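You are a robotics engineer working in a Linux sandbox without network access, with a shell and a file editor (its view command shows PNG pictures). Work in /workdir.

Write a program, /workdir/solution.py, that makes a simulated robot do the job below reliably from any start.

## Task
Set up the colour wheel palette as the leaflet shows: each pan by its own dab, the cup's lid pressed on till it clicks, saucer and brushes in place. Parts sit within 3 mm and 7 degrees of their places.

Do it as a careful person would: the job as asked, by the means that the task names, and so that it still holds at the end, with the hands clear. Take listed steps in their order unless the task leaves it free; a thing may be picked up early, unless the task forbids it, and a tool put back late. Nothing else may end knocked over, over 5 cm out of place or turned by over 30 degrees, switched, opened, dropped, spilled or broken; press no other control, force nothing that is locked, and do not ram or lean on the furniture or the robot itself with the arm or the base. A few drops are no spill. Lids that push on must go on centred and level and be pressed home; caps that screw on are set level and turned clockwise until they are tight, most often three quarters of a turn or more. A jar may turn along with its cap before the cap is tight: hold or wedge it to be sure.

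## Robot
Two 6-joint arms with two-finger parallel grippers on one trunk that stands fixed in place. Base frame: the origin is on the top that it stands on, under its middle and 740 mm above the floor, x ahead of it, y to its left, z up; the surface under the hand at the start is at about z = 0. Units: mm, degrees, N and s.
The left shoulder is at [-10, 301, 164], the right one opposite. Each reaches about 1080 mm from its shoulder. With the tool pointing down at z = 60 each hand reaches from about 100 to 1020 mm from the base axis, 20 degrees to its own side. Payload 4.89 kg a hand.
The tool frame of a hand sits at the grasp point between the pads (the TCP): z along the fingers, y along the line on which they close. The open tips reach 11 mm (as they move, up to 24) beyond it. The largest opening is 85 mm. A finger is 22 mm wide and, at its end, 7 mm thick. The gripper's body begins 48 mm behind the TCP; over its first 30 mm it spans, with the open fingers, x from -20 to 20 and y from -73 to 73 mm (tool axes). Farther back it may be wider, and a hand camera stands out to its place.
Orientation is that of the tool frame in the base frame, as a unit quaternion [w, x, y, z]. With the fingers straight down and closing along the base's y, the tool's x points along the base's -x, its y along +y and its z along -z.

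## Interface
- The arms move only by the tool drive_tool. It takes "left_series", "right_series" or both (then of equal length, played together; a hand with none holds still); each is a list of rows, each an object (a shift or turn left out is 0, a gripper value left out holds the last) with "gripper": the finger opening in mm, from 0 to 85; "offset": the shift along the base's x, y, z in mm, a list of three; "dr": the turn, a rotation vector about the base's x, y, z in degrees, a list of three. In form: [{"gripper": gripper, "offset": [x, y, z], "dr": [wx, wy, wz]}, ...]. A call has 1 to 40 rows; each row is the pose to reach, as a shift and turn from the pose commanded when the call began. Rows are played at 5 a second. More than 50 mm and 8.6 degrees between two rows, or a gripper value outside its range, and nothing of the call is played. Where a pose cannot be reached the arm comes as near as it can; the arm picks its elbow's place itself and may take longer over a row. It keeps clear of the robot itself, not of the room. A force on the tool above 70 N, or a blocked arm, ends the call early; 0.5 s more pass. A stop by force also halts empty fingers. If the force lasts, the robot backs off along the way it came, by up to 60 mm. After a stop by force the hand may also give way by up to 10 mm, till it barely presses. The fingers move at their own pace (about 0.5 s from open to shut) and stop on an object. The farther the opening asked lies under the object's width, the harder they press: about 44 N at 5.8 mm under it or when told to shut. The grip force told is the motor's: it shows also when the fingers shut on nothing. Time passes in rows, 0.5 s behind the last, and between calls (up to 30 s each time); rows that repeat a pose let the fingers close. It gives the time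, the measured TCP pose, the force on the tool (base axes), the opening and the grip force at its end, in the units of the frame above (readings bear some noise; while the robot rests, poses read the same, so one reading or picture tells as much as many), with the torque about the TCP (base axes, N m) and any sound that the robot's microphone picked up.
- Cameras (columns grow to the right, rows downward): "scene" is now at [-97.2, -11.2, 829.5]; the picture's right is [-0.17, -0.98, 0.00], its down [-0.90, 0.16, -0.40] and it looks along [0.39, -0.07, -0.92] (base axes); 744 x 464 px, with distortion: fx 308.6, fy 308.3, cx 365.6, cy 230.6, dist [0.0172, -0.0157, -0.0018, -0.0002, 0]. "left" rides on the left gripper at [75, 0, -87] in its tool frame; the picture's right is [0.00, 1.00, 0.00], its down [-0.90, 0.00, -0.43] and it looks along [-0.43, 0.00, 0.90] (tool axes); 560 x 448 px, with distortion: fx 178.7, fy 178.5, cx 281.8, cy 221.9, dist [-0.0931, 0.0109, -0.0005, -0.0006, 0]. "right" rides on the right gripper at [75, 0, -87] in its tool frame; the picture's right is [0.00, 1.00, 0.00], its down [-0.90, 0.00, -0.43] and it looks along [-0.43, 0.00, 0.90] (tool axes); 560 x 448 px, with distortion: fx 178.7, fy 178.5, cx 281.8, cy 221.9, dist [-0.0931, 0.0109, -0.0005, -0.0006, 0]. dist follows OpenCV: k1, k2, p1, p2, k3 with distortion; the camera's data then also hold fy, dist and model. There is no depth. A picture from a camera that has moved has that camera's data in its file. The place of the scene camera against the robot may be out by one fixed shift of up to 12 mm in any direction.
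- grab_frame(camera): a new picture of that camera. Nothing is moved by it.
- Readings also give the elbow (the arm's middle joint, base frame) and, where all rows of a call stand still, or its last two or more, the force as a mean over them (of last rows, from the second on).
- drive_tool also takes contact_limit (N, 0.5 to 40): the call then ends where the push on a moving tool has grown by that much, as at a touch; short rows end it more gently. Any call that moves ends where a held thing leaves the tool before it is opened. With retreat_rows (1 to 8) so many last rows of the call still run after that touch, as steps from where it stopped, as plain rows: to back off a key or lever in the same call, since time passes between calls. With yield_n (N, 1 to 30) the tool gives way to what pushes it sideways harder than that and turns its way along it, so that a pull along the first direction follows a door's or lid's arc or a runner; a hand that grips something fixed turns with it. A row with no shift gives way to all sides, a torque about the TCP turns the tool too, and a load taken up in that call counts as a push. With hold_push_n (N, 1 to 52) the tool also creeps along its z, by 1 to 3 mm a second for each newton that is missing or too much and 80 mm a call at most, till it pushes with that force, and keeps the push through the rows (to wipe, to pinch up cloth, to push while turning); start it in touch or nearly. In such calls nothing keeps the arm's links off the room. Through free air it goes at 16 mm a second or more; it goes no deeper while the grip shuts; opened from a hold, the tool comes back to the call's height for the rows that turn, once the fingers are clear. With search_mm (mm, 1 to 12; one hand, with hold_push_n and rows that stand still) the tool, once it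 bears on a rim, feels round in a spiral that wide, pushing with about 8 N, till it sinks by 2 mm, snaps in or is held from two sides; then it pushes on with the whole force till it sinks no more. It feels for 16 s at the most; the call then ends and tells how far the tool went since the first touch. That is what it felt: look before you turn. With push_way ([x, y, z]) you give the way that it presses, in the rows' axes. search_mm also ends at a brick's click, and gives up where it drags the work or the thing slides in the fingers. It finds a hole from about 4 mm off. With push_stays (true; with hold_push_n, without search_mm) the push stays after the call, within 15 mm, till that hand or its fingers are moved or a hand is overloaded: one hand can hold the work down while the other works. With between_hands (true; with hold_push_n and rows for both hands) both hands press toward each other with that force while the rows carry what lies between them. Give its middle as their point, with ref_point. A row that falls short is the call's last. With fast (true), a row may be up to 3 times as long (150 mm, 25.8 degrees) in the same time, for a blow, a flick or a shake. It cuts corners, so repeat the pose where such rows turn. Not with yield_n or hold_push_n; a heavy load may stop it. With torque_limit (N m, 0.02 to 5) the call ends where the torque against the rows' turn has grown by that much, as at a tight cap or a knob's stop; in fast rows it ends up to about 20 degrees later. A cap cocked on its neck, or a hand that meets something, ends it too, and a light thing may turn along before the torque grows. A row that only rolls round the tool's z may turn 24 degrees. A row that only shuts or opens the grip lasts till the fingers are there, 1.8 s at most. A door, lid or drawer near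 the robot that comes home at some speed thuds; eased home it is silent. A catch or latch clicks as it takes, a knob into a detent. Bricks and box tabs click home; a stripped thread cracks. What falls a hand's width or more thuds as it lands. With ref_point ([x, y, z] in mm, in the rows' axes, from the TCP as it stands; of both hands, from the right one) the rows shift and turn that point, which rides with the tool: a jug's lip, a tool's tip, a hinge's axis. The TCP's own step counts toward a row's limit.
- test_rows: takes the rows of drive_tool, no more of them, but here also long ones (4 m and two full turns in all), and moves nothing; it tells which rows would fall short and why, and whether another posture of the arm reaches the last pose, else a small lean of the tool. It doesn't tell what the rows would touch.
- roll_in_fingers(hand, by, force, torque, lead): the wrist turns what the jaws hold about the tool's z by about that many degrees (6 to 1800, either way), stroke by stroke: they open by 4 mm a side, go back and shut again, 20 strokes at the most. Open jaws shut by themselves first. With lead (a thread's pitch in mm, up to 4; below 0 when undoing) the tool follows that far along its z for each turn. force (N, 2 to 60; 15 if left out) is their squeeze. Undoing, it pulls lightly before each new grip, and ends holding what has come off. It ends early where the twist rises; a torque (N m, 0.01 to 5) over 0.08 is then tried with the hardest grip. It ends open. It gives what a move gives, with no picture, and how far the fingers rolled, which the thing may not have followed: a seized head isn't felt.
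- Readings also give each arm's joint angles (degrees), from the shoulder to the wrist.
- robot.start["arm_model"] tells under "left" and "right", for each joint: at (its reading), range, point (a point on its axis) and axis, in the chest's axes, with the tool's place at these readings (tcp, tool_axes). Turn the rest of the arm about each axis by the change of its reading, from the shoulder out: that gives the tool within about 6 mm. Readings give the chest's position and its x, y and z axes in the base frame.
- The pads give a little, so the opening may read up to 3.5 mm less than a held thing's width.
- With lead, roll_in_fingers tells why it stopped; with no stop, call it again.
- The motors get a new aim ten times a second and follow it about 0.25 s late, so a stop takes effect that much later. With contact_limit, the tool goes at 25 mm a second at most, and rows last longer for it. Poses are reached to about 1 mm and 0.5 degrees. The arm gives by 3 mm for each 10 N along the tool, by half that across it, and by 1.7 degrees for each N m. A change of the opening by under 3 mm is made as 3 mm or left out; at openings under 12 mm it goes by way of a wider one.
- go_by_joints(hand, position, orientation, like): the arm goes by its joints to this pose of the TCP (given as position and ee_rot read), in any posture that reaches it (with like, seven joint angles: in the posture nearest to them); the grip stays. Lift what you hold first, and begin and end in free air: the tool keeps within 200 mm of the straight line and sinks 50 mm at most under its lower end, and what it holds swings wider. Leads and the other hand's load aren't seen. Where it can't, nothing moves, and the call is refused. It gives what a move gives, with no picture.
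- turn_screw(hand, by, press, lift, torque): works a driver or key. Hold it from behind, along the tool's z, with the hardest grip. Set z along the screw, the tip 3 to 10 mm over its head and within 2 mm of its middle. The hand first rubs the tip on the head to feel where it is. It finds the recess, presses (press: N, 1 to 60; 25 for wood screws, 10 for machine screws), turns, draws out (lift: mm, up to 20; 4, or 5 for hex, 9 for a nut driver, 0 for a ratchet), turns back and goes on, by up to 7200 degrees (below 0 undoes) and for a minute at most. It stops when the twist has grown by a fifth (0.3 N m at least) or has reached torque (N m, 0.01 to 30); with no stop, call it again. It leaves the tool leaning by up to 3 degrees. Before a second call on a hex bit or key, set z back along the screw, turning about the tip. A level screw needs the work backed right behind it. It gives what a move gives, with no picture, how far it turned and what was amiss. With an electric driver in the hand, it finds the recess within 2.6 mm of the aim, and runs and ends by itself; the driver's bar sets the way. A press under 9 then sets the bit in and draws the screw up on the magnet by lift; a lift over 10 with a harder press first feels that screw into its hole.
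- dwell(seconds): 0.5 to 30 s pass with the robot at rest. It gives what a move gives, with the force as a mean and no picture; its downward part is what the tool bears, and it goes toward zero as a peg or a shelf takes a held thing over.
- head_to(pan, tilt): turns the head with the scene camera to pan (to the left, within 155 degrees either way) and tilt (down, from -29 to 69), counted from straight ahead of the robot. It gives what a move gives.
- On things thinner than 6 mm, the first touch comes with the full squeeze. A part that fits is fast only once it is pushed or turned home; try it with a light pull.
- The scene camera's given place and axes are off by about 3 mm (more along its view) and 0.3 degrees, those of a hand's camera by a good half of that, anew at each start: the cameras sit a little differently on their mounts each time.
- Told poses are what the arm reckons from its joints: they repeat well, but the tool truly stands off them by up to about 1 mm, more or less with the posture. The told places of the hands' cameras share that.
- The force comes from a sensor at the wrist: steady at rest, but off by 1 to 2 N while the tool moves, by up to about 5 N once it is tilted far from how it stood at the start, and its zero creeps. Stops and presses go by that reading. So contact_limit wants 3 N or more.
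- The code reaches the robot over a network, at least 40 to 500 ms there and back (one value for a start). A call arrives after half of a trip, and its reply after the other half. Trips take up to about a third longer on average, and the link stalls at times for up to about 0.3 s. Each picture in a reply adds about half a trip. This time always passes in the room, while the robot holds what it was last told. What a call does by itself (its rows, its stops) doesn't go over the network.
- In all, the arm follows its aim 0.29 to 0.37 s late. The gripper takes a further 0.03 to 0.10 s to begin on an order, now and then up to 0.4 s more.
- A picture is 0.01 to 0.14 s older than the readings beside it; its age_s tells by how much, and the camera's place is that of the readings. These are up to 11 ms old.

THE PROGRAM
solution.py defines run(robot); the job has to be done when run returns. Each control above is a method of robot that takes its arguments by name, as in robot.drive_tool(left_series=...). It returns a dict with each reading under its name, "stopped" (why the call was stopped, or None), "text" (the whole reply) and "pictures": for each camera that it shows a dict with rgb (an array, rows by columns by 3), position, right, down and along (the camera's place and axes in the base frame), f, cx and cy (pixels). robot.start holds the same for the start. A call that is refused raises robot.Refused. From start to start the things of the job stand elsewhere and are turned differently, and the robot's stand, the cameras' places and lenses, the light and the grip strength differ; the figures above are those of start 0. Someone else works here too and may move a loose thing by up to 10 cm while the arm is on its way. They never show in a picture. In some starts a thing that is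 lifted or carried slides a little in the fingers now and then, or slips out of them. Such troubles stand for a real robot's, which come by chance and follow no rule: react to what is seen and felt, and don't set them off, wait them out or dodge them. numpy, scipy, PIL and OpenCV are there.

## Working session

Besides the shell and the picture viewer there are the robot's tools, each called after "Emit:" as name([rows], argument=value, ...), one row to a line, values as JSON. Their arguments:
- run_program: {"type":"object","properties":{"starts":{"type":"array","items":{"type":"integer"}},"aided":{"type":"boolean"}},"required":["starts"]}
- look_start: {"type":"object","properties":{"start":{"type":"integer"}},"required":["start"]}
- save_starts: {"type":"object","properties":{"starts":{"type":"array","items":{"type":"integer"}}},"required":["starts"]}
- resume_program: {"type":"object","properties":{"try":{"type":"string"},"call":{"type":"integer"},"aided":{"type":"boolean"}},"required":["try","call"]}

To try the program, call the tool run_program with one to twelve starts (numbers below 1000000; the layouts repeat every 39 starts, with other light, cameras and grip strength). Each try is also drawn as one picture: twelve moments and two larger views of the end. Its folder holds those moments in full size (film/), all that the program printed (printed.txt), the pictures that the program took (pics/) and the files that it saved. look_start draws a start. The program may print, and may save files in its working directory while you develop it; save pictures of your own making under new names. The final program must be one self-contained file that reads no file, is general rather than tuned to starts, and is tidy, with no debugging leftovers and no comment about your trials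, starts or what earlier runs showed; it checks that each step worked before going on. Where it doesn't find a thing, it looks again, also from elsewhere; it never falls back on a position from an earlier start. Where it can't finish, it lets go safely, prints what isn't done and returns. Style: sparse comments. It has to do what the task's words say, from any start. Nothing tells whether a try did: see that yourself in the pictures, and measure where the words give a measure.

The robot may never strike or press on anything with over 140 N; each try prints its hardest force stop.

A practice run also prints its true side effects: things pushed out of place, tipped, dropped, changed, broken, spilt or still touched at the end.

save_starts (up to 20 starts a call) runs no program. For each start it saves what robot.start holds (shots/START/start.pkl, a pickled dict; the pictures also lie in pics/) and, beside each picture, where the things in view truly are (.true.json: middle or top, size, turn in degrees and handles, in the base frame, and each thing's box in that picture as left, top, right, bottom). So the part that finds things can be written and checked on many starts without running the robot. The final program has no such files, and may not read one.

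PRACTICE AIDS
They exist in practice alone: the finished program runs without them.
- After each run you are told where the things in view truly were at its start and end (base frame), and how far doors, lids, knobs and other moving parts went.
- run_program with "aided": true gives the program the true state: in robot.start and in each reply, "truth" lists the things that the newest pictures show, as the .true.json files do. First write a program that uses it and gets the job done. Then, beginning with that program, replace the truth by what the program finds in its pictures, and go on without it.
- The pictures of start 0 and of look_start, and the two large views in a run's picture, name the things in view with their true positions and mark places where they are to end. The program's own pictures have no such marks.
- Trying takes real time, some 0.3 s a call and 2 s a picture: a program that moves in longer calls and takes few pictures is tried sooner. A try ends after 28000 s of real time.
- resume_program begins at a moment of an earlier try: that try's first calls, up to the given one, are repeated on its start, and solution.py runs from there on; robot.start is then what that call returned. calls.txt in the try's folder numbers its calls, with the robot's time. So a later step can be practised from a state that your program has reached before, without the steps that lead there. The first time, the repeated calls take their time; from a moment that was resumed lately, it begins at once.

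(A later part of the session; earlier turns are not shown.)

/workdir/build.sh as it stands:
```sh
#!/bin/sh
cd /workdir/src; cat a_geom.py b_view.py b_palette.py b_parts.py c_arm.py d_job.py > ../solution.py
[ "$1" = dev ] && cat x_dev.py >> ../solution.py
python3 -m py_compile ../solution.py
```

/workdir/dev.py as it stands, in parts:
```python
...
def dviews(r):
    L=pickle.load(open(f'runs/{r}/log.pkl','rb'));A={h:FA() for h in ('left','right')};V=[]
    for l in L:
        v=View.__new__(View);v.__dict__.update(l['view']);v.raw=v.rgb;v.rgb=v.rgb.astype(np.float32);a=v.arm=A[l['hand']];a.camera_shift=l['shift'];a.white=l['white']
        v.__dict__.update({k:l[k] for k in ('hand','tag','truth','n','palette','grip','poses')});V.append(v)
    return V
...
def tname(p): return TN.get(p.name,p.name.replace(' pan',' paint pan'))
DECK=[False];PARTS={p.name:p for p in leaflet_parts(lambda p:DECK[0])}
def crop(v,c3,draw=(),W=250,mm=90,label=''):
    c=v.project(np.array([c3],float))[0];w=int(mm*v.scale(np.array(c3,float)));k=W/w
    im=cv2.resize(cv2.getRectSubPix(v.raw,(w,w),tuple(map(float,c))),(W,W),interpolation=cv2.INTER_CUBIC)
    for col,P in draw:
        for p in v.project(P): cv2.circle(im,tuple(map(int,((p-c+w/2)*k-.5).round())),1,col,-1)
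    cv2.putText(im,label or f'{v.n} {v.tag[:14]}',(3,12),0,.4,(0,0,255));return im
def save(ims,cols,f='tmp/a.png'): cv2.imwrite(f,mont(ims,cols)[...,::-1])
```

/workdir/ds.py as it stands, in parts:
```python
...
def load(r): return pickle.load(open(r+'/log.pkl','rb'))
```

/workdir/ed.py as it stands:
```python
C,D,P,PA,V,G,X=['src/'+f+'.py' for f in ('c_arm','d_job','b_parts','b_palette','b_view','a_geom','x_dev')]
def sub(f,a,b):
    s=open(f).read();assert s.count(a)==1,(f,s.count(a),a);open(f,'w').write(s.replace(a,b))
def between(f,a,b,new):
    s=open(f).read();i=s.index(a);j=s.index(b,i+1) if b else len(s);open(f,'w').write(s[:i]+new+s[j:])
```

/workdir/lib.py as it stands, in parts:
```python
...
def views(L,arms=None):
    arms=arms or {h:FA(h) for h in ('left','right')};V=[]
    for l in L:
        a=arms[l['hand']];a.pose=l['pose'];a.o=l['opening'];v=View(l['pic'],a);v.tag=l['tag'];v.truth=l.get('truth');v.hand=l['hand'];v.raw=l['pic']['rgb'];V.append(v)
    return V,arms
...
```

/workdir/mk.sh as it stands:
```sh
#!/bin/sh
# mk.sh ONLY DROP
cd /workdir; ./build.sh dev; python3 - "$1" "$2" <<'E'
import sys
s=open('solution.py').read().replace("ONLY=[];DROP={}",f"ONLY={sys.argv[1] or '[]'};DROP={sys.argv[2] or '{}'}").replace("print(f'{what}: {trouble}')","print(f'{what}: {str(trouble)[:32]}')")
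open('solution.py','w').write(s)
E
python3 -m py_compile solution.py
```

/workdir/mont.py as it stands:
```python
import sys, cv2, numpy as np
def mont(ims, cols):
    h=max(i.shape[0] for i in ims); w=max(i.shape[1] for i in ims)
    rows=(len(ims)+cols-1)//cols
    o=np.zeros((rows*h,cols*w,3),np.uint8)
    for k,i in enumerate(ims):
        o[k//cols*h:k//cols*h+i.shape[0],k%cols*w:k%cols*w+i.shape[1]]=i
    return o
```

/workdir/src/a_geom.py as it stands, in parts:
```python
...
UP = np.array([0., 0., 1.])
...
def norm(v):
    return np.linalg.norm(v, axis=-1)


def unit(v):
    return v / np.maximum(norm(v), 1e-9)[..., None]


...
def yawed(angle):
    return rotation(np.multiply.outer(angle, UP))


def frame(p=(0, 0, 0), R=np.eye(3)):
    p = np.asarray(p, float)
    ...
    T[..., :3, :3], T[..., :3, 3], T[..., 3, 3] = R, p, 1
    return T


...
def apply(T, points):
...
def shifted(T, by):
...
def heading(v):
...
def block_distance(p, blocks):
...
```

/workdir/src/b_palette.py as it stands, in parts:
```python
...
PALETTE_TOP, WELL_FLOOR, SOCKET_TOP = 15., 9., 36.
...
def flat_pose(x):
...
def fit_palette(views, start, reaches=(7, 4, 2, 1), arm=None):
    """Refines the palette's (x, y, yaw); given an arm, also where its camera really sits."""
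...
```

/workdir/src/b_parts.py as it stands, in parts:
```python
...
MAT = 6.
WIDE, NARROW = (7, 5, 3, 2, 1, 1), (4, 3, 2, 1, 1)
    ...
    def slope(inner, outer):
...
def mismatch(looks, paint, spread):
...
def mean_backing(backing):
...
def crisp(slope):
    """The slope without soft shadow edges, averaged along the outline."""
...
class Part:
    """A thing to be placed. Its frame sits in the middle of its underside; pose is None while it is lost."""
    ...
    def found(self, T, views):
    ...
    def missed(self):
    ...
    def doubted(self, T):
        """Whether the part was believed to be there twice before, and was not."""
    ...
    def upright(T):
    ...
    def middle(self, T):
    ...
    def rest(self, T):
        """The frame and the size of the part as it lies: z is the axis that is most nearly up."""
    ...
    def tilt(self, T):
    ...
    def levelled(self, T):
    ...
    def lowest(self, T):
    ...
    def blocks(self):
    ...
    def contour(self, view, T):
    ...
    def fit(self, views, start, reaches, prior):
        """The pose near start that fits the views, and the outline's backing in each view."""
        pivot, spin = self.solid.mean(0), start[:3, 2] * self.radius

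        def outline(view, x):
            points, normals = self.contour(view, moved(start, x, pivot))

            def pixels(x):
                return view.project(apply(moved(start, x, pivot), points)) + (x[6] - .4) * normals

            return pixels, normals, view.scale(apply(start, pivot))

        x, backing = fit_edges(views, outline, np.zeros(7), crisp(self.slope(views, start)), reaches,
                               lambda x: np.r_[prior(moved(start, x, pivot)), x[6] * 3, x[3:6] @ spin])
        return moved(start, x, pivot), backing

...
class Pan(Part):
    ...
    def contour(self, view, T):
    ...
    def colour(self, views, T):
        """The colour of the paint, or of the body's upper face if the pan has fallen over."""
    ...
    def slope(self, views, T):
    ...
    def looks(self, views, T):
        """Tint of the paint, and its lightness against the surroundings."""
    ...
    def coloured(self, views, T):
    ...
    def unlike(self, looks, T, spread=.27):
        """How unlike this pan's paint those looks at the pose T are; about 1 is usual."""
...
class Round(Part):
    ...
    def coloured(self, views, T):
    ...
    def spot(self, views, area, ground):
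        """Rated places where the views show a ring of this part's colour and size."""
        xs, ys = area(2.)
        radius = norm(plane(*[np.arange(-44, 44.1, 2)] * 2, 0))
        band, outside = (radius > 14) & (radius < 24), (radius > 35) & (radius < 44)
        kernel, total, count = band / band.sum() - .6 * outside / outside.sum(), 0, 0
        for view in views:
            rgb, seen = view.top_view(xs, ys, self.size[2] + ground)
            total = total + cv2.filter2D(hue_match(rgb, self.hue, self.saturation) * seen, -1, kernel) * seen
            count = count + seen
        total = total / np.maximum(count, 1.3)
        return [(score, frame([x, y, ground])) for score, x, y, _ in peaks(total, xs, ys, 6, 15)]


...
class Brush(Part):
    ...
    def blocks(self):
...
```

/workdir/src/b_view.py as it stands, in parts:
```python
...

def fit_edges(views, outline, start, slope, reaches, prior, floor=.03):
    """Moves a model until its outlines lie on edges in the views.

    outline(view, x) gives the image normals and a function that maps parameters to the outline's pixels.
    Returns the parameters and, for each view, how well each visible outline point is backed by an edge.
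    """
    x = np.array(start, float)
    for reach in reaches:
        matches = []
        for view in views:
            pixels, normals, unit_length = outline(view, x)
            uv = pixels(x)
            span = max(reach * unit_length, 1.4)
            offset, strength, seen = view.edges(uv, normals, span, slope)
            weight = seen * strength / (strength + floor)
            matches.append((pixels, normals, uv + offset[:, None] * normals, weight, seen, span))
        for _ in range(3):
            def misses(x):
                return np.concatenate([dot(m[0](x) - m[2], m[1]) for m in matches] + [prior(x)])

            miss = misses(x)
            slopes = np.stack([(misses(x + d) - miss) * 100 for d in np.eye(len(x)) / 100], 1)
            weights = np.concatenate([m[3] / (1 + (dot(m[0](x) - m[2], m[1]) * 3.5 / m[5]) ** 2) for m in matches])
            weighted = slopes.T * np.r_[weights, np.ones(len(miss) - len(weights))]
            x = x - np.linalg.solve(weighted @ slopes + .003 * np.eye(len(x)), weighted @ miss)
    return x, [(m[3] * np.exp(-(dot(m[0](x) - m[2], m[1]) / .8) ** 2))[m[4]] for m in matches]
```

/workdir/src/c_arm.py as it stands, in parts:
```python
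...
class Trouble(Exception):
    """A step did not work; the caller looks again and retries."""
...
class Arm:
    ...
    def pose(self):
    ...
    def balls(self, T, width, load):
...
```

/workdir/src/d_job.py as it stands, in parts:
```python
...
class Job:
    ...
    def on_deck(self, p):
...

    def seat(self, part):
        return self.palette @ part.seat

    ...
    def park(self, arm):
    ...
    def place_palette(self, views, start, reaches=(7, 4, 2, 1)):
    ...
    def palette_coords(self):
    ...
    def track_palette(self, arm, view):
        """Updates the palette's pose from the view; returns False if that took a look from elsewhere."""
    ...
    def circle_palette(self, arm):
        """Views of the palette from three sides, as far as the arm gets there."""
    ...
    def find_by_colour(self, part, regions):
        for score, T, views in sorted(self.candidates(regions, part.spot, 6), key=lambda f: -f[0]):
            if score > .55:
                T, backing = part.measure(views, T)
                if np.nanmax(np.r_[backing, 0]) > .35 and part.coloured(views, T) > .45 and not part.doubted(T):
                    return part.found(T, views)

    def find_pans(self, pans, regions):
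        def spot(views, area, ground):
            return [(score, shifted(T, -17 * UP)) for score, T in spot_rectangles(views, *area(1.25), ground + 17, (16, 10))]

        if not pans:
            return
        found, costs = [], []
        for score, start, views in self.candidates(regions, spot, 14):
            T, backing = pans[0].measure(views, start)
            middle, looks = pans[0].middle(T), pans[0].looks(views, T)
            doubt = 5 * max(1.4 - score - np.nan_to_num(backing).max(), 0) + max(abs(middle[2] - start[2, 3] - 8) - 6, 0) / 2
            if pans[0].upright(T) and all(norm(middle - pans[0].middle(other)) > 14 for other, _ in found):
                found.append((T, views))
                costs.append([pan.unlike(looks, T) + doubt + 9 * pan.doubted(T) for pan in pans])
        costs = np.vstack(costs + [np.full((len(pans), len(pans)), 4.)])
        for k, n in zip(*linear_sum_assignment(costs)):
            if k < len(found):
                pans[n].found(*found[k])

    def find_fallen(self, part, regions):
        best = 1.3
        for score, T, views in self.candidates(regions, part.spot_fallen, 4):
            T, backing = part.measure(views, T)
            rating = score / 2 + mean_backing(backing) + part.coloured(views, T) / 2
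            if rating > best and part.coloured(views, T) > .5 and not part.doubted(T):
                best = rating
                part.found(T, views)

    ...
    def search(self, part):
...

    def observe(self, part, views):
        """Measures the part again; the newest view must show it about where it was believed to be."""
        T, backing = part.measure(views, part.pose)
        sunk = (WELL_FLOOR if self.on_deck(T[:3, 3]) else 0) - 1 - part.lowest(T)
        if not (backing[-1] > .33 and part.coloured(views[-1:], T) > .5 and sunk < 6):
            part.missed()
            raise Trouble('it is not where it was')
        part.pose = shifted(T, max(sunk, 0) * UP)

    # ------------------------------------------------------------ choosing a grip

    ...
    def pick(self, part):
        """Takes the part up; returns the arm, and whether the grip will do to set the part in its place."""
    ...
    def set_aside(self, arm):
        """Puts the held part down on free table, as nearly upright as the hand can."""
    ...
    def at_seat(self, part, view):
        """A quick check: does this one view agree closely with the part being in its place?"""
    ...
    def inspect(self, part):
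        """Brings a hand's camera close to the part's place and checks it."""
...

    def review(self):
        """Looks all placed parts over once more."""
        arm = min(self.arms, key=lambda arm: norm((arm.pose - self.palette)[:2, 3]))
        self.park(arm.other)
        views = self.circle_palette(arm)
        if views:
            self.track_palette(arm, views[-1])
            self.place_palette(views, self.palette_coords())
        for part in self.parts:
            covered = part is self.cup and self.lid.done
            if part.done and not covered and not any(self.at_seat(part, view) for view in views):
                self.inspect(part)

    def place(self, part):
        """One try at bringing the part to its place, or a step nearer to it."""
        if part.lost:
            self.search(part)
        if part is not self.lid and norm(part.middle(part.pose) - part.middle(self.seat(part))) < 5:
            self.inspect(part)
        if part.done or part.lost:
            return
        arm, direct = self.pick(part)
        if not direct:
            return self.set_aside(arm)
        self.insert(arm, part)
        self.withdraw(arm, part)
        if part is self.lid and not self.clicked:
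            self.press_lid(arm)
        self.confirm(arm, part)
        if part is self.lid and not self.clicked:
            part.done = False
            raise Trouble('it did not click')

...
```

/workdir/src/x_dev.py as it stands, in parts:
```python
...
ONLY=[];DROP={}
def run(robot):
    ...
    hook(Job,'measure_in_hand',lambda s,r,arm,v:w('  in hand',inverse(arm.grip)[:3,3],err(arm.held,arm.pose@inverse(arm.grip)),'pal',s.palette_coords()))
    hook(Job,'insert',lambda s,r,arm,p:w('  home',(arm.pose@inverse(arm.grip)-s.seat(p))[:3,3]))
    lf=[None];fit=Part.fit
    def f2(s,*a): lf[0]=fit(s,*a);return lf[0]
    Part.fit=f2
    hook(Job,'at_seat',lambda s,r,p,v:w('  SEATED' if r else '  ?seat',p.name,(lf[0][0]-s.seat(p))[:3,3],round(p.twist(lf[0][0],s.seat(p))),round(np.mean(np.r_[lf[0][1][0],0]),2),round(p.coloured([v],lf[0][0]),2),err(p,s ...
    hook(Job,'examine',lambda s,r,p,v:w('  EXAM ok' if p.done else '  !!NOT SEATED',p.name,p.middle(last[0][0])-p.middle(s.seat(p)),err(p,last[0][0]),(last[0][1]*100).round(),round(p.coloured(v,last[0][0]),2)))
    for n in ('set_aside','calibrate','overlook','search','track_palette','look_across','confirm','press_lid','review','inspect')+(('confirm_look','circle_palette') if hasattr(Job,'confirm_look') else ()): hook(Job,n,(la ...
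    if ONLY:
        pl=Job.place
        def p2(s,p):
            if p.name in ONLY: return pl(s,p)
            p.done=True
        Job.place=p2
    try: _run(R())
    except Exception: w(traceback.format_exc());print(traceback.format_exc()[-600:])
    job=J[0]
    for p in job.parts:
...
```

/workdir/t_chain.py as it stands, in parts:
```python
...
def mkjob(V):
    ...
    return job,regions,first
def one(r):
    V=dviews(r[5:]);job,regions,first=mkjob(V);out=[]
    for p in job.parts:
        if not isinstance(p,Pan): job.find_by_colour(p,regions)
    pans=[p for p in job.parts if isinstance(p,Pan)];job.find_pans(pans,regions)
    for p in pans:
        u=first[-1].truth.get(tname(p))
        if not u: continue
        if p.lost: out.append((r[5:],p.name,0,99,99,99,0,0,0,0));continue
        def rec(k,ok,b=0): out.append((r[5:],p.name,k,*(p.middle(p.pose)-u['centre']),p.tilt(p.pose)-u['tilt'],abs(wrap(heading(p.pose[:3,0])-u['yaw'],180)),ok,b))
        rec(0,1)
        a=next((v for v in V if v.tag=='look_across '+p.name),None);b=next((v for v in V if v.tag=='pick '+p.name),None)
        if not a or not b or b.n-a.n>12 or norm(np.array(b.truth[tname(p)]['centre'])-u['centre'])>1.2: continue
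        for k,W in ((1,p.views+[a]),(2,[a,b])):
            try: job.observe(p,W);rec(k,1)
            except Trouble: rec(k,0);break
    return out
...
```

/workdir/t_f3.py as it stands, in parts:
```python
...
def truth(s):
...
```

```bash
cd /workdir && python3 - <<'E'
s=open('t_chain.py').read()
s=s.replace("def one(r):\n    V=dviews(r[5:]);job,regions,first=mkjob(V);out=[]","""def one(r):
    V=dviews(r[5:]);job,regions,first=mkjob(V);out=[]
    global spot_rectangles
    if not hasattr(spot_rectangles,'c'):
        sr=spot_rectangles
        def spot_rectangles(views,xs,ys,z,half):
            f=f'tmp/sr_{views[0].n}_{views[0].place.round(1).sum():.1f}_{views[0].raw[::40,::40].sum()}_{z}.pkl'
            if not os.path.exists(f): pickle.dump(sr(views,xs,ys,z,half),open(f,'wb'))
            return pickle.load(open(f,'rb'))
        spot_rectangles.c=1""")
s=s.replace("    for p in job.parts:\n        if not isinstance(p,Pan): job.find_by_colour(p,regions)\n","""    for p in job.parts:
        T=next(v for v in V if v.tag.startswith('look_across')).poses[p.name]
        if not isinstance(p,Pan) and T is not None: p.found(T,[])
""").replace('Pool(4)','Pool(2)')
open('t_chain.py','w').write(s)
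E
cat > tmp/p1.py <<'E'
def measure(self, views, start, reaches=WIDE):
        axis, height, results = self.rest(start)[0][:3, 2], self.middle(start)[2], []
        level_bonus, play = self.level_bonus if self.upright(start) else .1, 8 if len(views) > 1 else 1
        ground=PALETTE_TOP if self.on_deck(start[:3,3]) else MAT
        for T, freedom, bonus in ((self.levelled(start), .01, level_bonus), (start, .7, 0)):
            T, backing = self.fit(views, T, reaches,
                                  lambda T: np.r_[(self.middle(T)[2] - height) / play, T[:2, :3] @ axis / freedom, max(self.lowest(T)+.5-ground,0)*K1])
            results.append((np.mean(np.concatenate([[0]] + backing)) + bonus, T, backing))
        _, T, backing = max(results, key=lambda result: result[0])
        return T, np.array([b.mean() if len(b) > 8 else np.nan for b in backing])
Part.measure=measure
K1=1.5
E
time PATCH=tmp/p1.py python3 t_chain.py 019 021 022
```

```text
0 288 fail 0 xy [ 0.95  1.84  2.61 15.01] z [-5.62 -3.6  -0.45  2.81  6.1 ] tilt [ 0.03  5.77 17.85 29.94] yaw [1.21 5.53]
1 277 fail 1 xy [ 0.95  1.72  2.32 15.01] z [-3.35 -2.44  0.03  2.07  6.1 ] tilt [ 0.06  3.74 14.09 19.94] yaw [0.84 3.9 ]
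2 276 fail 1 xy [1.03 1.65 2.01 2.35] z [-3.14 -1.63  0.05  1.3   3.15] tilt [ 0.16  5.29 11.54 18.94] yaw [0.84 2.07]
('019_start40', 'brown pan', 2) [-0.   1.5  2.3  9.5  0.3  1. ]
('019_start48', 'grey pan', 0) [-1.3 -0.9 -5.6 15.4  0.1  1. ]
('019_start57', 'grey pan', 0) [-0.3 15.   6.1  2.8  0.8  1. ]
('019_start57', 'grey pan', 1) [-0.3 15.   6.1  2.8  0.8  0. ]
('019_start62', 'beige pan', 2) [-0.3 -1.5 -3.1 -6.   2.1  1. ]
('019_start71', 'yellow pan', 0) [ -1.1   4.   -3.1 -15.    1.3   1. ]
('021_start42', 'beige pan', 2) [  1.1  -2.1  -2.8 -18.    1.    1. ]
('021_start42', 'green pan', 2) [-0.1  1.3 -2.4  0.   0.1  1. ]
('021_start70', 'red pan', 2) [-1.   0.3  2.6 11.6  1.4  1. ]
('022_start4', 'pink pan', 0) [-1.   0.7 -4.9  0.   0.8  1. ]
('022_start6', 'grey pan', 2) [ 0.3  0.4  3.1 18.9  1.2  0. ]
real	1m4.608s
user	2m2.728s
sys	0m4.273s
```

```bash
cd /workdir && cat > t1.py <<'E'
from dev import *
ims=[]
for r,n in (('022_start6','grey pan'),('021_start101','grey pan'),('021_start42','beige pan')):
    V=dviews(r);p=PARTS[n]
    a=next(v for v in V if v.tag=='look_across '+n);b=next(v for v in V if v.tag=='pick '+n);u=b.truth[tname(p)]
    for v in (a,b):
        T=frame(np.array(u['centre'])-[0,0,8],yawed(u['yaw']))
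        ims.append(crop(v,u['centre'],[((255,0,0),apply(T,p.solid))],W=400,mm=60))
    print(r,p.measure([a,b],T)[1],p.middle(p.measure([a,b],T)[0])-u['centre'],p.colour([a],T),p.colour([b],T))
save(ims[::2]+ims[1::2],3)
E
python3 t1.py
```

```text
022_start6 [0.61 0.66] [-0.29  1.72  0.04] [163.37 163.05 170.29] [109.32 103.39 102.12]
021_start101 [0.57 0.54] [ 0.94 -1.4   3.44] [152.79 157.19 170.48] [151.64 154.99 166.99]
021_start42 [0.51 0.47] [ 1.09 -2.09 -2.81] [96.55 78.88 54.55] [233.03 211.3  172.46]
```

View /workdir/tmp/a.png

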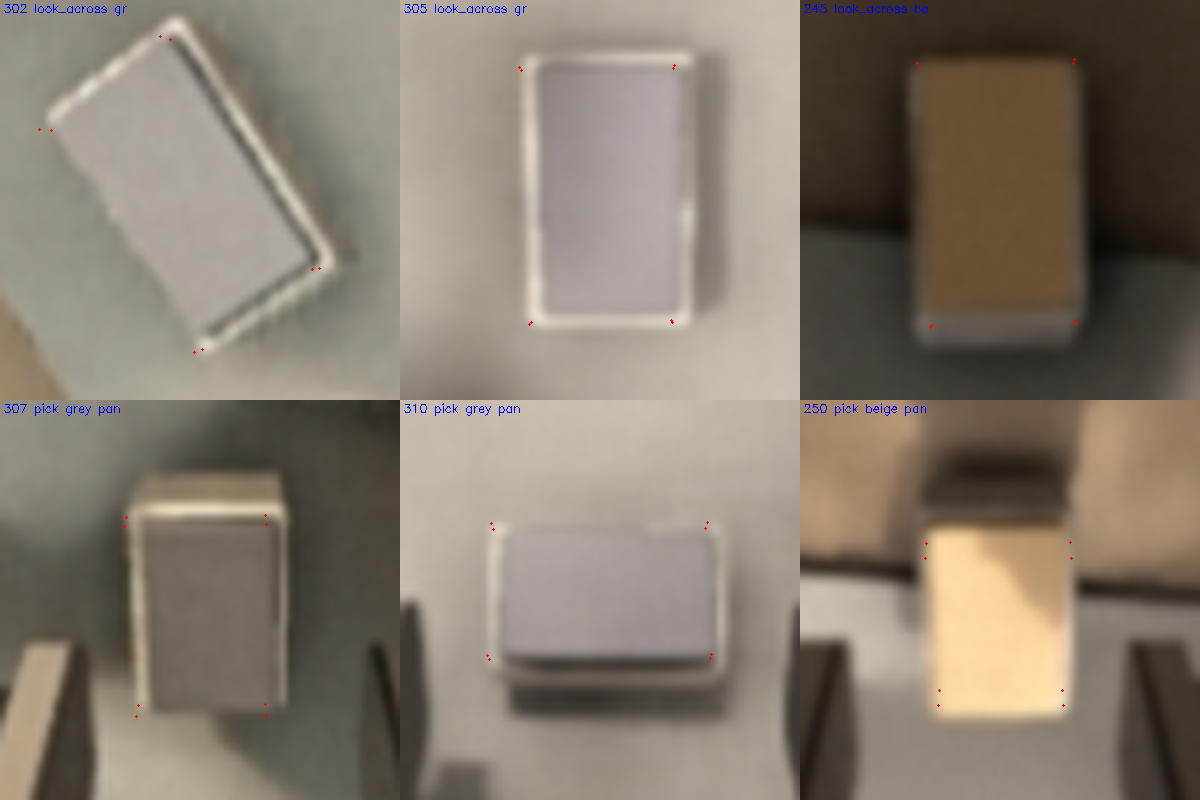

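```bash
cd /workdir && cat > e.py <<'E'
from ed import *
sub(V,"def fit_edges(views, outline, start, slope, reaches, prior, floor=.03):","def fit_edges(views, outline, start, raters, reaches, prior, floor=.03):")
sub(V,"        for view in views:\n            pixels, normals, unit_length","        for view, slope in zip(views, raters):\n            pixels, normals, unit_length")
sub(P,"""        x, backing = fit_edges(views, outline, np.zeros(7), crisp(self.slope(views, start)), reaches,
""","""        x, backing = fit_edges(views, outline, np.zeros(7), [crisp(self.slope([v], start)) for v in views], reaches,
""")
E
python3 e.py; grep -n "fit_edges" -B12 -A4 src/b_palette.py
```

```text
54-    points, normals = palette_outline()
55-
56-    def outline(view, x):
57-        def pixels(x):
58-            shift = view.tool[:3, :3] @ x[4:] if arm else 0
59-            return view.project(apply(flat_pose(x), points + x[3] * normals) - shift)
60-
61-        along = pixels(x + np.eye(len(x))[3]) - pixels(x)
62-        ahead = view.project(apply(flat_pose(x), points + np.cross(UP, normals)))
63-        across = unit(ahead - view.project(apply(flat_pose(x), points)))[:, ::-1] * [1, -1]
64-        return pixels, across * np.sign(dot(across, along))[:, None], view.scale(np.r_[x[:2], 0])
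65-
66:    x, backing = fit_edges(views, outline, np.r_[start, np.zeros(4 if arm else 1)], whitening, reaches,
67-                           lambda x: x[3:] * [1, .05, .05, .05][:len(x) - 3], floor=.05)
68-    return x, np.concatenate(backing)
69-
70-
```

```bash
cd /workdir && cat > e.py <<'E'
from ed import *
sub(PA,"""np.zeros(4 if arm else 1)], whitening, reaches,
                           lambda""","""np.zeros(4 if arm else 1)], [whitening] * len(views),
                           reaches, lambda""")
E
python3 e.py; python3 t_chain.py 019 021 022
cat > tmp/p2.py <<'E'
_m=Pan.measure
def measure(self, views, start, reaches=WIDE):
    best=_m(self,views,start,reaches)
    if len(views)>1 and self.upright(start) and np.nanmin(np.r_[best[1],1])<.7:
        ray=unit(self.middle(best[0])-views[0].origin)
        best=max([best]+[_m(self,views,shifted(best[0],d*ray),NARROW) for d in (-5,5)],key=lambda f:mean_backing(f[1]))
    return best
Pan.measure=measure
E
time PATCH=tmp/p2.py python3 t_chain.py 019 021 022
```

```text
0 288 fail 0 xy [ 0.98  1.85  2.65 15.13] z [-4.47 -3.58 -0.51  3.01  6.84] tilt [ 0.02  5.37 16.12 29.  ] yaw [1.18 3.42]
1 277 fail 1 xy [ 0.98  1.7   2.29 15.13] z [-3.73 -2.66  0.04  2.66  6.41] tilt [ 0.04  3.   12.37 19.94] yaw [0.81 3.42]
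2 276 fail 1 xy [1.02 1.7  2.02 2.71] z [-2.99 -1.57  0.06  1.76  4.74] tilt [ 0.14  6.02 10.97 14.01] yaw [0.74 2.74]
('019_start40', 'brown pan', 2) [ 1.7  0.5  3.  14.   0.5  1. ]
('019_start57', 'grey pan', 0) [-0.4 15.1  6.4  2.7  1.1  1. ]
('019_start57', 'grey pan', 1) [-0.4 15.1  6.4  2.7  1.1  0. ]
('019_start62', 'beige pan', 2) [-0.3 -1.5 -3.  -6.1  2.   1. ]
('021_start101', 'grey pan', 2) [ 0.9 -1.4  3.   0.   0.2  1. ]
('021_start42', 'green pan', 2) [-0.1  1.3 -2.4  0.   0.1  1. ]
('021_start50', 'teal pan', 1) [-1.7 -0.6 -3.7  0.1  0.1  1. ]
('022_start2', 'beige pan', 0) [ -0.8  -0.9   4.9 -20.    0.9   1. ]
('022_start5', 'pink pan', 1) [ 2.3 -0.1  3.8  0.   0.5  1. ]
('022_start6', 'grey pan', 0) [0.4 3.4 6.8 6.8 0.6 1. ]
('022_start6', 'grey pan', 1) [0.1 2.7 4.7 0.  0.1 1. ]
('022_start6', 'grey pan', 2) [0.1 2.7 4.7 0.  0.1 0. ]
0 288 fail 0 xy [ 1.02  1.94  3.02 15.21] z [-7.72 -3.7  -0.45  3.05  7.99] tilt [ 0.02  6.27 16.45 29.66] yaw [1.26 3.34]
1 277 fail 1 xy [ 0.99  1.71  2.27 15.21] z [-3.73 -2.74  0.09  2.61  6.57] tilt [ 0.04  3.36 13.15 19.94] yaw [0.81 3.42]
2 276 fail 1 xy [1.02 1.7  2.07 2.78] z [-2.44 -1.47  0.06  1.76  4.98] tilt [ 0.15  6.38 12.32 15.7 ] yaw [0.74 2.5 ]
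('019_start40', 'brown pan', 2) [ 1.7  0.9  3.4 13.5  0.1  1. ]
('019_start48', 'grey pan', 0) [-1.   0.6 -7.7  0.   0.9  1. ]
('019_start57', 'pink pan', 0) [ 1.6 -2.   7.2  7.   1.6  1. ]
('019_start57', 'grey pan', 0) [-0.4 15.2  6.6  2.8  1.1  1. ]
('019_start57', 'grey pan', 1) [-0.4 15.2  6.6  2.8  1.1  0. ]
('021_start101', 'grey pan', 2) [-0.2 -0.6  2.9 12.3  0.5  1. ]
('021_start42', 'green pan', 2) [-0.1  1.3 -2.4  0.   0.1  1. ]
('021_start50', 'teal pan', 1) [-1.7 -0.6 -3.7  0.1  0.1  1. ]
('022_start0', 'pink pan', 0) [-0.2  1.7 -4.9  0.   0.1  1. ]
('022_start2', 'beige pan', 0) [ -0.8  -0.9   4.9 -20.    0.9   1. ]
('022_start4', 'grey pan', 0) [-0.   0.  -5.3  3.5  0.   1. ]
('022_start6', 'grey pan', 0) [0.8 3.  8.  0.  0.1 1. ]
('022_start6', 'grey pan', 1) [0.2 2.8 5.  0.  0.1 1. ]
('022_start6', 'grey pan', 2) [0.2 2.8 5.  0.  0.1 0. ]
real	1m37.054s
user	3m4.303s
sys	0m4.160s
```

```bash
cd /workdir && cat > t1.py <<'E'
from dev import *
V=dviews('022_start6');n='grey pan';p=PARTS[n];ims=[]
a=next(v for v in V if v.tag=='look_across '+n);b=next(v for v in V if v.tag=='pick '+n);u=b.truth[tname(p)]
for dz in (5,2.5,0):
    S=shifted(b.poses[n],(dz-5)*unit(a.origin-u['centre']))
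    T,bk=p.measure([a,b],S);print(dz,p.middle(T)-u['centre'],p.tilt(T),bk,p.coloured([b],T),p.looks([b],T))
    for v in (a,b):
        ims.append(crop(v,u['centre'],[((255,0,0),apply(T,p.contour(v,T)[0]))],W=330,mm=60))
save(ims[::2]+ims[1::2],3)
E
python3 t1.py
```

```text
5 [-0.93  1.84  1.28] 0.05621520437233756 [0.62 0.78] 0.230580573151701 [0.02 0.01 0.21]
2.5 [-0.93  1.84  1.28] 0.0557082622038814 [0.62 0.75] 0.2305877449509255 [0.02 0.01 0.21]
0 [-0.93  1.84  1.27] 0.06091026152836167 [0.62 0.77] 0.2305877449509255 [0.02 0.01 0.21]
```

View /workdir/tmp/a.png

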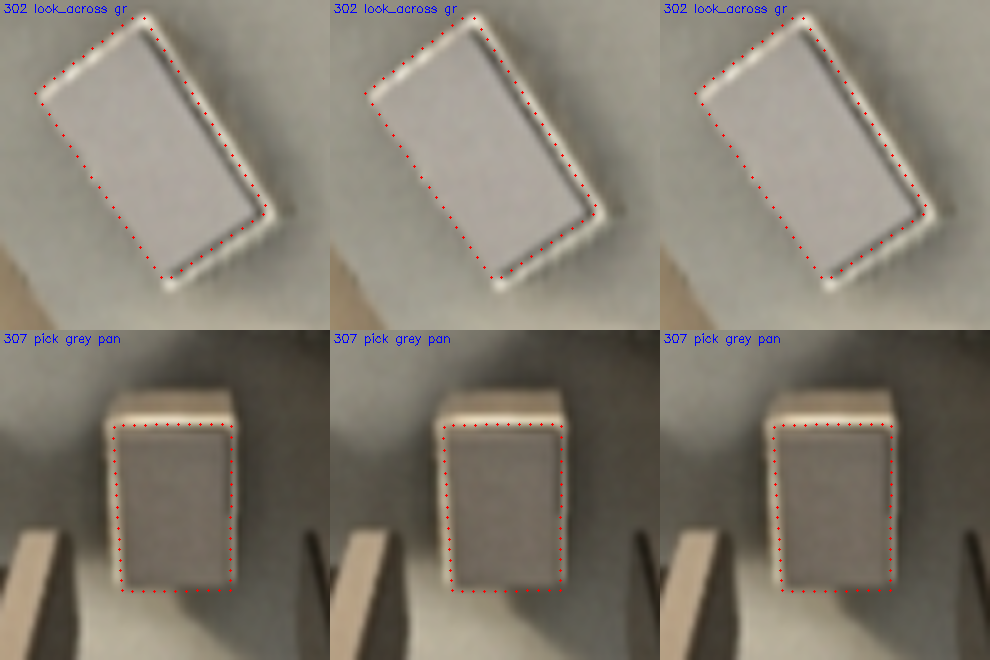

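```bash
cd /workdir && cat > t_colstat.py <<'E'
from dev import *
import os
from multiprocessing import Pool
def one(r):
    V=dviews(r[5:]);out=[]
    for n,p in PARTS.items():
        if not isinstance(p,Pan): continue
        for i,v in enumerate(V):
            if v.tag not in ('pick '+n,'look_across '+n,'confirm '+n): continue
            u=v.truth.get(tname(p))
            if not u or u['tilt']>25 or v.poses[n] is None: continue
            T=v.poses[n] if v.tag[0]!='c' else v.palette@p.seat
            if norm(p.middle(T)-u['centre'])>4.5: continue
            deck=norm((T-v.palette)[:2,3])<110
            out.append((r[5:],n,v.n,v.tag[0],deck,*p.looks([v],T)))
    return out
if __name__=='__main__':
    runs=sorted(sum([glob.glob(f'runs/{a}*') for a in sys.argv[1:]],[]));runs=[r for r in runs if os.path.exists(r+'/log.pkl')]
    with Pool(2) as P: R=sum(P.map(one,runs),[])
    pickle.dump(R,open('tmp/col.pkl','wb'))
    for n,p in PARTS.items():
        if not isinstance(p,Pan): continue
        for deck in (0,1):
            DECK[0]=deck;A=np.array([r[5:] for r in R if r[1]==n and r[4]==deck]);c=np.array([1.3-p.unlike(a,np.eye(4),.45)/5 for a in A])
            loc=A[:,:2]@yawed(p.paint[0])[:2,:2]
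            print(n[:6].ljust(6),deck,len(A),'c',np.percentile(c,[0,5,50]),(c<.5).sum(),'along',np.percentile(loc[:,0]*100,[0,50,100]).round(1),'across',np.percentile(loc[:,1]*100,[0,50,100]).round(1),'L',np.percentile(A[:,2],[0,5,50,95,100]))
E
python3 t_colstat.py 019 021 022
```

```text
red pa 0 54 c [0.92 0.97 1.14] 0 along [24.9 38.  46.3] across [-0.6  0.5  2.5] L [-1.05 -0.89 -0.28 -0.06  0.  ]
red pa 1 32 c [0.93 0.99 1.1 ] 0 along [27.9 41.5 49. ] across [-0.8  0.5  1.7] L [-0.84 -0.83 -0.59 -0.31 -0.07]
orange 0 50 c [0.89 0.96 1.15] 0 along [20.  34.8 48.3] across [-2.4 -0.6  3.4] L [-0.6  -0.51 -0.08  0.16  0.25]
orange 1 32 c [0.94 0.97 1.13] 0 along [26.9 35.4 39.6] across [-1.8 -0.7  0.4] L [-0.85 -0.78 -0.36  0.02  0.07]
yellow 0 73 c [0.44 0.88 1.06] 1 along [10.9 33.9 41.4] across [-2.7 -1.1  4.3] L [-0.66 -0.49 -0.01  0.2   0.31]
yellow 1 35 c [0.81 0.92 1.06] 0 along [20.9 35.4 39.3] across [-3.  -1.   0.9] L [-0.75 -0.53 -0.19  0.    0.05]
blue p 0 52 c [0.85 0.96 1.15] 0 along [20.9 28.9 37.3] across [-2.1 -0.2  0.6] L [-1.25 -0.98 -0.33 -0.05 -0.02]
blue p 1 43 c [0.84 0.9  1.13] 0 along [22.2 29.  35.2] across [-0.9 -0.   0.8] L [-1.31 -1.14 -0.52 -0.17  0.  ]
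purple 0 89 c [0.84 0.94 1.1 ] 0 along [13.3 18.8 22.1] across [-1.5  0.6  3.8] L [-1.19 -0.98 -0.3  -0.    0.31]
purple 1 32 c [1.02 1.09 1.12] 0 along [13.5 19.4 23.3] across [-0.9  0.2  2.3] L [-0.74 -0.6  -0.39 -0.14 -0.06]
pink p 0 56 c [0.57 0.72 1.18] 0 along [ 9.8 15.9 21.8] across [-3.8  0.6  6.6] L [-0.59 -0.23  0.17  0.33  0.52]
pink p 1 32 c [0.67 0.87 1.02] 0 along [10.5 18.1 20. ] across [-2.6  1.5  5.1] L [-0.52 -0.48 -0.14  0.04  0.06]
beige  0 64 c [0.91 1.01 1.13] 0 along [ 7.8 13.  16. ] across [-1.1 -0.4  0.3] L [-0.6  -0.23  0.18  0.39  0.6 ]
beige  1 58 c [-0.15  0.89  1.15] 2 along [ 2.4 11.7 15.2] across [-1.  -0.3  2.3] L [-0.76 -0.37 -0.1   0.01  0.03]
green  0 57 c [0.58 0.89 1.15] 0 along [15.2 22.3 34.2] across [-7.  -0.2  1.4] L [-1.14 -0.74 -0.29 -0.07  0.15]
green  1 34 c [0.73 0.87 1.13] 0 along [16.  22.9 28.1] across [-4.  -0.4  1.4] L [-1.51 -1.15 -0.5  -0.11 -0.01]
teal p 0 55 c [0.84 0.91 1.12] 0 along [16.3 24.2 31.8] across [-2.8 -0.4  1. ] L [-1.08 -0.97 -0.24  0.22  0.51]
teal p 1 34 c [0.83 1.   1.14] 0 along [16.1 24.  29.5] across [-3.2 -0.3  0.7] L [-1.05 -0.58 -0.37 -0.01  0.07]
grey p 0 48 c [0.88 0.97 1.17] 0 along [-1.2  2.2  4.1] across [-0.6 -0.   1.1] L [-0.84 -0.59 -0.1   0.1   0.26]
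grey p 1 33 c [0.9  0.95 1.17] 0 along [0.5 2.2 3.8] across [-0.4  0.   0.6] L [-0.98 -0.82 -0.38 -0.16 -0.08]
black  0 46 c [0.7  0.82 1.18] 0 along [-3.9  0.4  1.7] across [-0.9  0.2  1.7] L [-1.36 -1.31 -0.87 -0.6  -0.5 ]
black  1 32 c [0.85 1.   1.14] 0 along [-2.5  0.8  1.8] across [-1.3  0.2  1.4] L [-1.36 -1.3  -1.04 -0.6  -0.5 ]
brown  0 69 c [0.8 0.9 1.1] 0 along [ 8.5 18.4 24.3] across [-1.4 -0.1  1.5] L [-1.01 -0.71 -0.36  0.02  0.33]
brown  1 37 c [0.92 0.99 1.1 ] 0 along [10.9 15.  24.5] across [-1.3 -0.6  1.1] L [-1.3  -1.08 -0.57 -0.15  0.01]
```

```bash
cd /workdir && cat > e.py <<'E'
from ed import *
between(D,"    def observe(","    # ----",'''    def observe(self, part, views):
        """Measures the part again; the newest view must show it about where it was believed to be."""
        T, backing = part.measure(views, part.pose)
        colour = max(part.coloured(views[-1:], T), part.coloured(part.views + views, T) * (backing[-1] > .55))
        if not (backing[-1] > .33 and colour > .5 and self.sunk(part, T) < 6):
            part.missed()
            raise Trouble('it is not where it was')
        part.pose = shifted(T, max(self.sunk(part, T), 0) * UP)

''')
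sub(D,'''    def seat(self, part):
''','''    def sunk(self, part, T):
        """How deep the part would reach into the table or the palette at that pose."""
        return (WELL_FLOOR if self.on_deck(part.middle(T)) else 0) - 1 - part.lowest(T)

    def plausible(self, part, T):
        return self.sunk(part, T) < 5 and not part.doubted(T)

    def seat(self, part):
''')
sub(D,"part.coloured(views, T) > .45 and not part.doubted(T):","part.coloured(views, T) > .45 and self.plausible(part, T):")
sub(D,"part.coloured(views, T) > .5 and not part.doubted(T):","part.coloured(views, T) > .5 and self.plausible(part, T):")
sub(D,'''            if pans[0].upright(T) and all(norm(middle - pans[0].middle(other)) > 14 for other, _ in found):
                found.append((T, views))
                costs.append([pan.unlike(looks, T) + doubt + 9 * pan.doubted(T) for pan in pans])
''','''            new = all(norm(middle - pans[0].middle(other)) > 14 for other, _ in found)
            if new and pans[0].upright(T) and all(self.plausible(pan, T) for pan in pans):
                found.append((T, views))
                costs.append([pan.unlike(looks, T) + doubt for pan in pans])
''')
E
python3 e.py; python3 t_chain.py 019 021 022;PATCH=tmp/p1.py python3 t_chain.py 019 021 022
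```

```text
0 288 fail 0 xy [ 0.98  1.85  2.65 15.13] z [-4.47 -3.58 -0.51  3.01  6.84] tilt [ 0.02  5.37 16.12 29.  ] yaw [1.18 3.42]
1 277 fail 1 xy [ 0.98  1.7   2.29 15.13] z [-3.73 -2.66  0.04  2.66  6.41] tilt [ 0.04  3.   12.37 19.94] yaw [0.81 3.42]
2 276 fail 0 xy [1.02 1.7  2.02 2.38] z [-2.99 -1.57  0.06  1.7   3.01] tilt [ 0.14  6.02 10.97 14.01] yaw [0.74 2.74]
('019_start40', 'brown pan', 2) [ 1.7  0.5  3.  14.   0.5  1. ]
('019_start57', 'grey pan', 0) [-0.4 15.1  6.4  2.7  1.1  1. ]
('019_start57', 'grey pan', 1) [-0.4 15.1  6.4  2.7  1.1  0. ]
('019_start62', 'beige pan', 2) [-0.3 -1.5 -3.  -6.1  2.   1. ]
('021_start101', 'grey pan', 2) [ 0.9 -1.4  3.   0.   0.2  1. ]
('021_start42', 'green pan', 2) [-0.1  1.3 -2.4  0.   0.1  1. ]
('021_start50', 'teal pan', 1) [-1.7 -0.6 -3.7  0.1  0.1  1. ]
('022_start2', 'beige pan', 0) [ -0.8  -0.9   4.9 -20.    0.9   1. ]
('022_start5', 'pink pan', 1) [ 2.3 -0.1  3.8  0.   0.5  1. ]
('022_start6', 'grey pan', 0) [0.4 3.4 6.8 6.8 0.6 1. ]
('022_start6', 'grey pan', 1) [0.1 2.7 4.7 0.  0.1 1. ]
0 288 fail 0 xy [ 1.01  1.89  2.64 15.08] z [-4.47 -3.58 -0.49  2.92  6.29] tilt [ 0.03  6.55 16.32 29.  ] yaw [1.37 5.26]
1 277 fail 1 xy [ 0.97  1.7   2.16 15.08] z [-3.69 -2.66  0.02  2.1   6.29] tilt [ 0.07  5.05 13.62 19.94] yaw [0.83 3.42]
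2 276 fail 0 xy [1.03 1.7  2.02 2.38] z [-2.99 -1.57  0.05  1.16  2.56] tilt [ 0.17  6.16 11.56 17.98] yaw [0.76 2.63]
('019_start40', 'brown pan', 2) [ 0.2  1.4  2.5 10.1  0.6  1. ]
('019_start57', 'grey pan', 0) [-0.4 15.1  6.3  2.6  1.4  1. ]
('019_start57', 'grey pan', 1) [-0.4 15.1  6.3  2.6  1.4  0. ]
('019_start62', 'beige pan', 2) [-0.3 -1.5 -3.  -6.1  2.   1. ]
('021_start42', 'green pan', 2) [-0.1  1.3 -2.4  0.   0.1  1. ]
('021_start50', 'teal pan', 1) [-1.7 -0.6 -3.7  0.1  0.1  1. ]
('021_start70', 'red pan', 2) [-1.   0.3  2.6 11.6  1.4  1. ]
('021_start70', 'brown pan', 2) [1.9 0.5 1.7 6.  0.7 1. ]
```

```bash
cd /workdir && cat > e.py <<'E'
from ed import *
sub(D,'''            if new and pans[0].upright(T) and all(self.plausible(pan, T) for pan in pans):
                found.append((T, views))
                costs.append([pan.unlike(looks, T) + doubt for pan in pans])
''','''            if new and pans[0].upright(T):
                found.append((T, views))
                costs.append([pan.unlike(looks, T) + doubt if self.plausible(pan, T) else 9 for pan in pans])
''')
between(D,"    def review(","        arm, direct = self.pick(part)",'''    def compare_pans(self, views):
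        """Judges the paints in the wells against each other, and notes pans that are in another one's well."""
        pans = [part for part in self.parts if isinstance(part, Pan) and part.done]
        looks = [pan.looks(views, self.seat(pan)) for pan in pans]
        costs = np.reshape([mismatch(seen, pan.paint, .27) ** 2 for seen in looks for pan in pans], (len(pans),) * 2)
        for well, k in zip(*linear_sum_assignment(costs - 2 * np.eye(len(pans)))):
            if well != k:
                pans[k].found(self.seat(pans[well]), views)
                pans[k].done = False

    def review(self):
        """Looks all placed parts over once more."""
        arm = min(self.arms, key=lambda arm: norm((arm.pose - self.palette)[:2, 3]))
        self.park(arm.other)
        views = self.circle_palette(arm)
        if views:
            self.track_palette(arm, views[-1])
            self.place_palette(views, self.palette_coords())
            self.compare_pans(views)
        for part in self.parts:
            covered = part is self.cup and self.lid.done
            if part.done and not covered and not any(self.at_seat(part, view) for view in views):
                self.inspect(part)

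    def in_the_way(self, part):
        """Loose parts that lie where this one is to go."""
        points = apply(self.seat(part), part.balls[:, :3])
        return [other for other in self.parts if not (other is part or other.lost or other.done)
                and block_distance(points, other.blocks()).min() < 0]

    def place(self, part):
        """One try at bringing the part to its place, or a step nearer to it."""
        if part.lost:
            self.search(part)
        if part is not self.lid and norm(part.middle(part.pose) - part.middle(self.seat(part))) < 5:
            self.inspect(part)
        if part.done or part.lost:
            return
        for other in self.in_the_way(part):
            self.set_aside(self.pick(other)[0])
''')
E
python3 e.py; sed -n 110,153p src/a_geom.py | grep -A14 "def block_distance"; cat > t_swap.py <<'E'
from dev import *
import os
for r in sorted(sum([glob.glob(f'runs/{a}*') for a in sys.argv[1:]],[])):
    if not os.path.exists(r+'/log.pkl'): continue
    V=dviews(r[5:]);W=[v for v in V if v.tag=='review '][:3]
    if not W: continue
    x,_=fit_palette(W,np.r_[W[0].palette[:2,3],heading(W[0].palette[:3,0])]);pans=[p for p in PARTS.values() if isinstance(p,Pan)]
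    L=[p.looks(W,flat_pose(x)@p.seat) for p in pans];C=np.array([[mismatch(l,p.paint,.27)**2 for p in pans] for l in L]);d=np.diag(C)
    M=C+C.T-d[:,None]-d[None]+99*np.eye(12);i,j=np.unravel_index(M.argmin(),M.shape)
    print(r[5:],len(W),pans[i].name,pans[j].name,M.min().round(1),'L',L[9][2].round(2),L[10][2].round(2),'maxd',pans[d.argmax()].name,d.max().round(1))
E
python3 t_swap.py 019 021 022
```

```text
def block_distance(p, blocks):
    x, y, c, s, hx, hy, radius, top = np.array(blocks, np.float32).T
    p = p.astype(np.float32)
    dx, dy, dz = p[..., :1] - x, p[..., 1:2] - y, p[..., 2:] - top
    u, v = abs(dx * c + dy * s) - hx, abs(dy * c - dx * s) - hy
    side = np.hypot(np.maximum(u, 0), np.maximum(v, 0)) + np.minimum(np.maximum(u, v), 0) - radius
    return (np.hypot(np.maximum(side, 0), np.maximum(dz, 0)) + np.minimum(np.maximum(side, dz), 0)).min(-1)


class Posture:
    """Where the links of one arm (side 1 left, -1 right) are for an array of tool poses."""

    def __init__(self, side, T):
        x, y, z, p = (T[:, :3, k] for k in range(4))
        base = np.array([60., 420. * side, 164.])
019_start40 3 grey pan black pan 12.6 L -0.15 -0.77 maxd brown pan 1.7
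019_start48 3 grey pan black pan 9.1 L -0.14 -0.57 maxd yellow pan 3.3
019_start49 3 grey pan black pan 12.4 L -0.17 -0.8 maxd brown pan 1.7
019_start51 3 grey pan black pan 11.3 L -0.28 -0.85 maxd red pan 1.3
019_start55 3 grey pan black pan 10.9 L -0.26 -0.77 maxd brown pan 1.3
019_start57 3 purple pan black pan -18.0 L -0.26 -0.64 maxd purple pan 96.7
019_start62 3 grey pan black pan 11.6 L -0.23 -0.79 maxd red pan 1.0
019_start71 3 grey pan black pan 11.8 L -0.25 -0.81 maxd beige pan 2.0
021_start101 3 grey pan black pan 11.3 L -0.21 -0.75 maxd brown pan 1.6
021_start42 3 grey pan black pan 12.7 L -0.16 -0.78 maxd yellow pan 1.3
021_start44 3 grey pan black pan 14.5 L -0.16 -0.89 maxd beige pan 1.8
021_start50 3 grey pan black pan 11.4 L -0.21 -0.76 maxd brown pan 1.5
021_start67 3 grey pan black pan 10.5 L -0.17 -0.68 maxd brown pan 3.2
021_start70 3 grey pan black pan 12.0 L -0.26 -0.85 maxd beige pan 1.4
021_start75 3 grey pan black pan 12.2 L -0.17 -0.79 maxd brown pan 1.7
021_start96 3 grey pan black pan 9.0 L -0.16 -0.59 maxd yellow pan 3.7
022_start0 3 grey pan black pan 9.1 L -0.22 -0.67 maxd brown pan 2.0
022_start18 3 grey pan black pan 11.4 L -0.2 -0.78 maxd brown pan 2.4
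022_start2 3 grey pan black pan 8.8 L -0.22 -0.63 maxd brown pan 2.5
022_start28 3 grey pan black pan 8.9 L -0.22 -0.65 maxd brown pan 2.3
022_start35 3 grey pan black pan 14.0 L -0.18 -0.87 maxd brown pan 0.9
022_start4 3 grey pan black pan 12.4 L -0.13 -0.73 maxd brown pan 2.8
022_start5 3 grey pan black pan 12.1 L -0.15 -0.75 maxd brown pan 2.0
022_start6 3 grey pan black pan -7.7 L -0.84 -0.24 maxd black pan 11.1
```

```bash
cd /workdir && cat > e.py <<'E'
from ed import *
between(D,"        costs = np.reshape([mismatch","        for well, k",'''        costs = np.array([[min(mismatch(seen, pan.paint, .27), 5) ** 2 for pan in pans] for seen in looks])
''')
sub(D,"        if views:\n            self.track_palette(arm, views[-1])\n            self.place_palette(views, self.palette_coords())\n            self.compare_pans(views)\n","        if views:\n            self.track_palette(arm, views[-1])\n            self.place_palette(views, self.palette_coords())\n            self.compare_pans(views)\n")
sub(D,"for pan in pans] for seen in looks])\n","for pan in pans] for seen in looks], ndmin=2)\n")
sub(X,"    if ONLY:\n","""    if DROP.get('swap'):
        sv=Job.survey
        def s2(s,*a):
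            sv(s,*a)
            if s.surveys==1:
                a,b=[p for p in s.parts if p.name in DROP['swap']];a.pose,b.pose,a.views,b.views=b.pose,a.pose,b.views,a.views
        Job.survey=s2
    if ONLY:
""")
E
python3 e.py; python3 -c "
import numpy as np
from scipy.optimize import linear_sum_assignment as l
c=np.array([],ndmin=2);print(c.shape)
try: print(l(c-2*np.eye(0)))
except Exception as e: print(e)"; ./mk.sh "" "{'swap':['grey pan','black pan']}"
```

```text
(1, 0)
(array([], dtype=int64), array([], dtype=int64))
```

Emit:
run_program(starts=[7], aided=true)

```text
start 7: the program ran to its end; ended at 922 s after 676 calls; force stops 0; side effects: none; picture: runs/023_start7/film.png
truly, at the start (base frame, mm): colour wheel palette middle [302.0, -20.0, 18.0], turned -90.0 degrees; blue paint pan middle [207.0, 335.0, 14.0], turned 178.0 degrees; orange paint pan middle [247.0, 283.0, 14.0], turned 2.0 degrees; black paint pan middle [214.0, 223.0, 14.0], turned 9.0 degrees; green paint pan middle [292.0, 401.0, 12.0], turned -124.0 degrees; pink paint pan middle [332.0, 275.0, 14.0], turned 74.0 degrees; grey paint pan middle [284.0, 219.0, 14.0], turned 0.0 degrees; red paint pan middle [217.0, -252.0, 14.0], turned 1.0 degrees; teal paint pan middle [168.0, -334.0, 11.0], turned 89.0 degrees; brown paint pan middle [216.0, -419.0, 14.0], turned 19.0 degrees; yellow paint pan middle [308.0, -246.0, 14.0], turned 67.0 degrees; purple paint pan middle [240.0, -316.0, 14.0], turned 25.0 degrees; beige paint pan middle [287.0, -388.0, 14.0], turned 11.0 degrees; wash brush middle [362.0, -332.0, 76.0], turned -90.0 degrees; quill brush middle [362.0, -394.0, 76.0], turned -90.0 degrees; water cup middle [369.0, 184.0, 28.0], turned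 -57.0 degrees
truly, at the end (base frame, mm): colour wheel palette middle [303.0, -21.0, 18.0], turned -90.0 degrees; blue paint pan middle [240.0, -68.0, 17.0], turned 30.0 degrees; orange paint pan middle [364.0, -69.0, 17.0], turned -30.0 degrees; black paint pan middle [339.0, 29.0, 17.0], turned 60.0 degrees; green paint pan middle [240.0, 4.0, 17.0], turned 149.0 degrees; pink paint pan middle [302.0, -105.0, 17.0], turned -90.0 degrees; grey paint pan middle [365.0, 3.0, 17.0], turned -150.0 degrees; red paint pan middle [338.0, -95.0, 17.0], turned 119.0 degrees; teal paint pan middle [231.0, -32.0, 17.0], turned 0.0 degrees; brown paint pan middle [303.0, 39.0, 17.0], turned -90.0 degrees; yellow paint pan middle [375.0, -34.0, 17.0], turned 0.0 degrees; purple paint pan middle [266.0, -95.0, 17.0], turned 60.0 degrees; beige paint pan middle [267.0, 29.0, 17.0], turned 120.0 degrees; wash brush middle [334.0, -157.0, 79.0], turned -81.0 degrees; quill brush middle [269.0, -156.0, 79.0], turned -81.0 degrees; water cup middle [302.0, -33.0, 31.0], turned -87.0 degrees
lid: it is not where it was
Everything is in its place.
```

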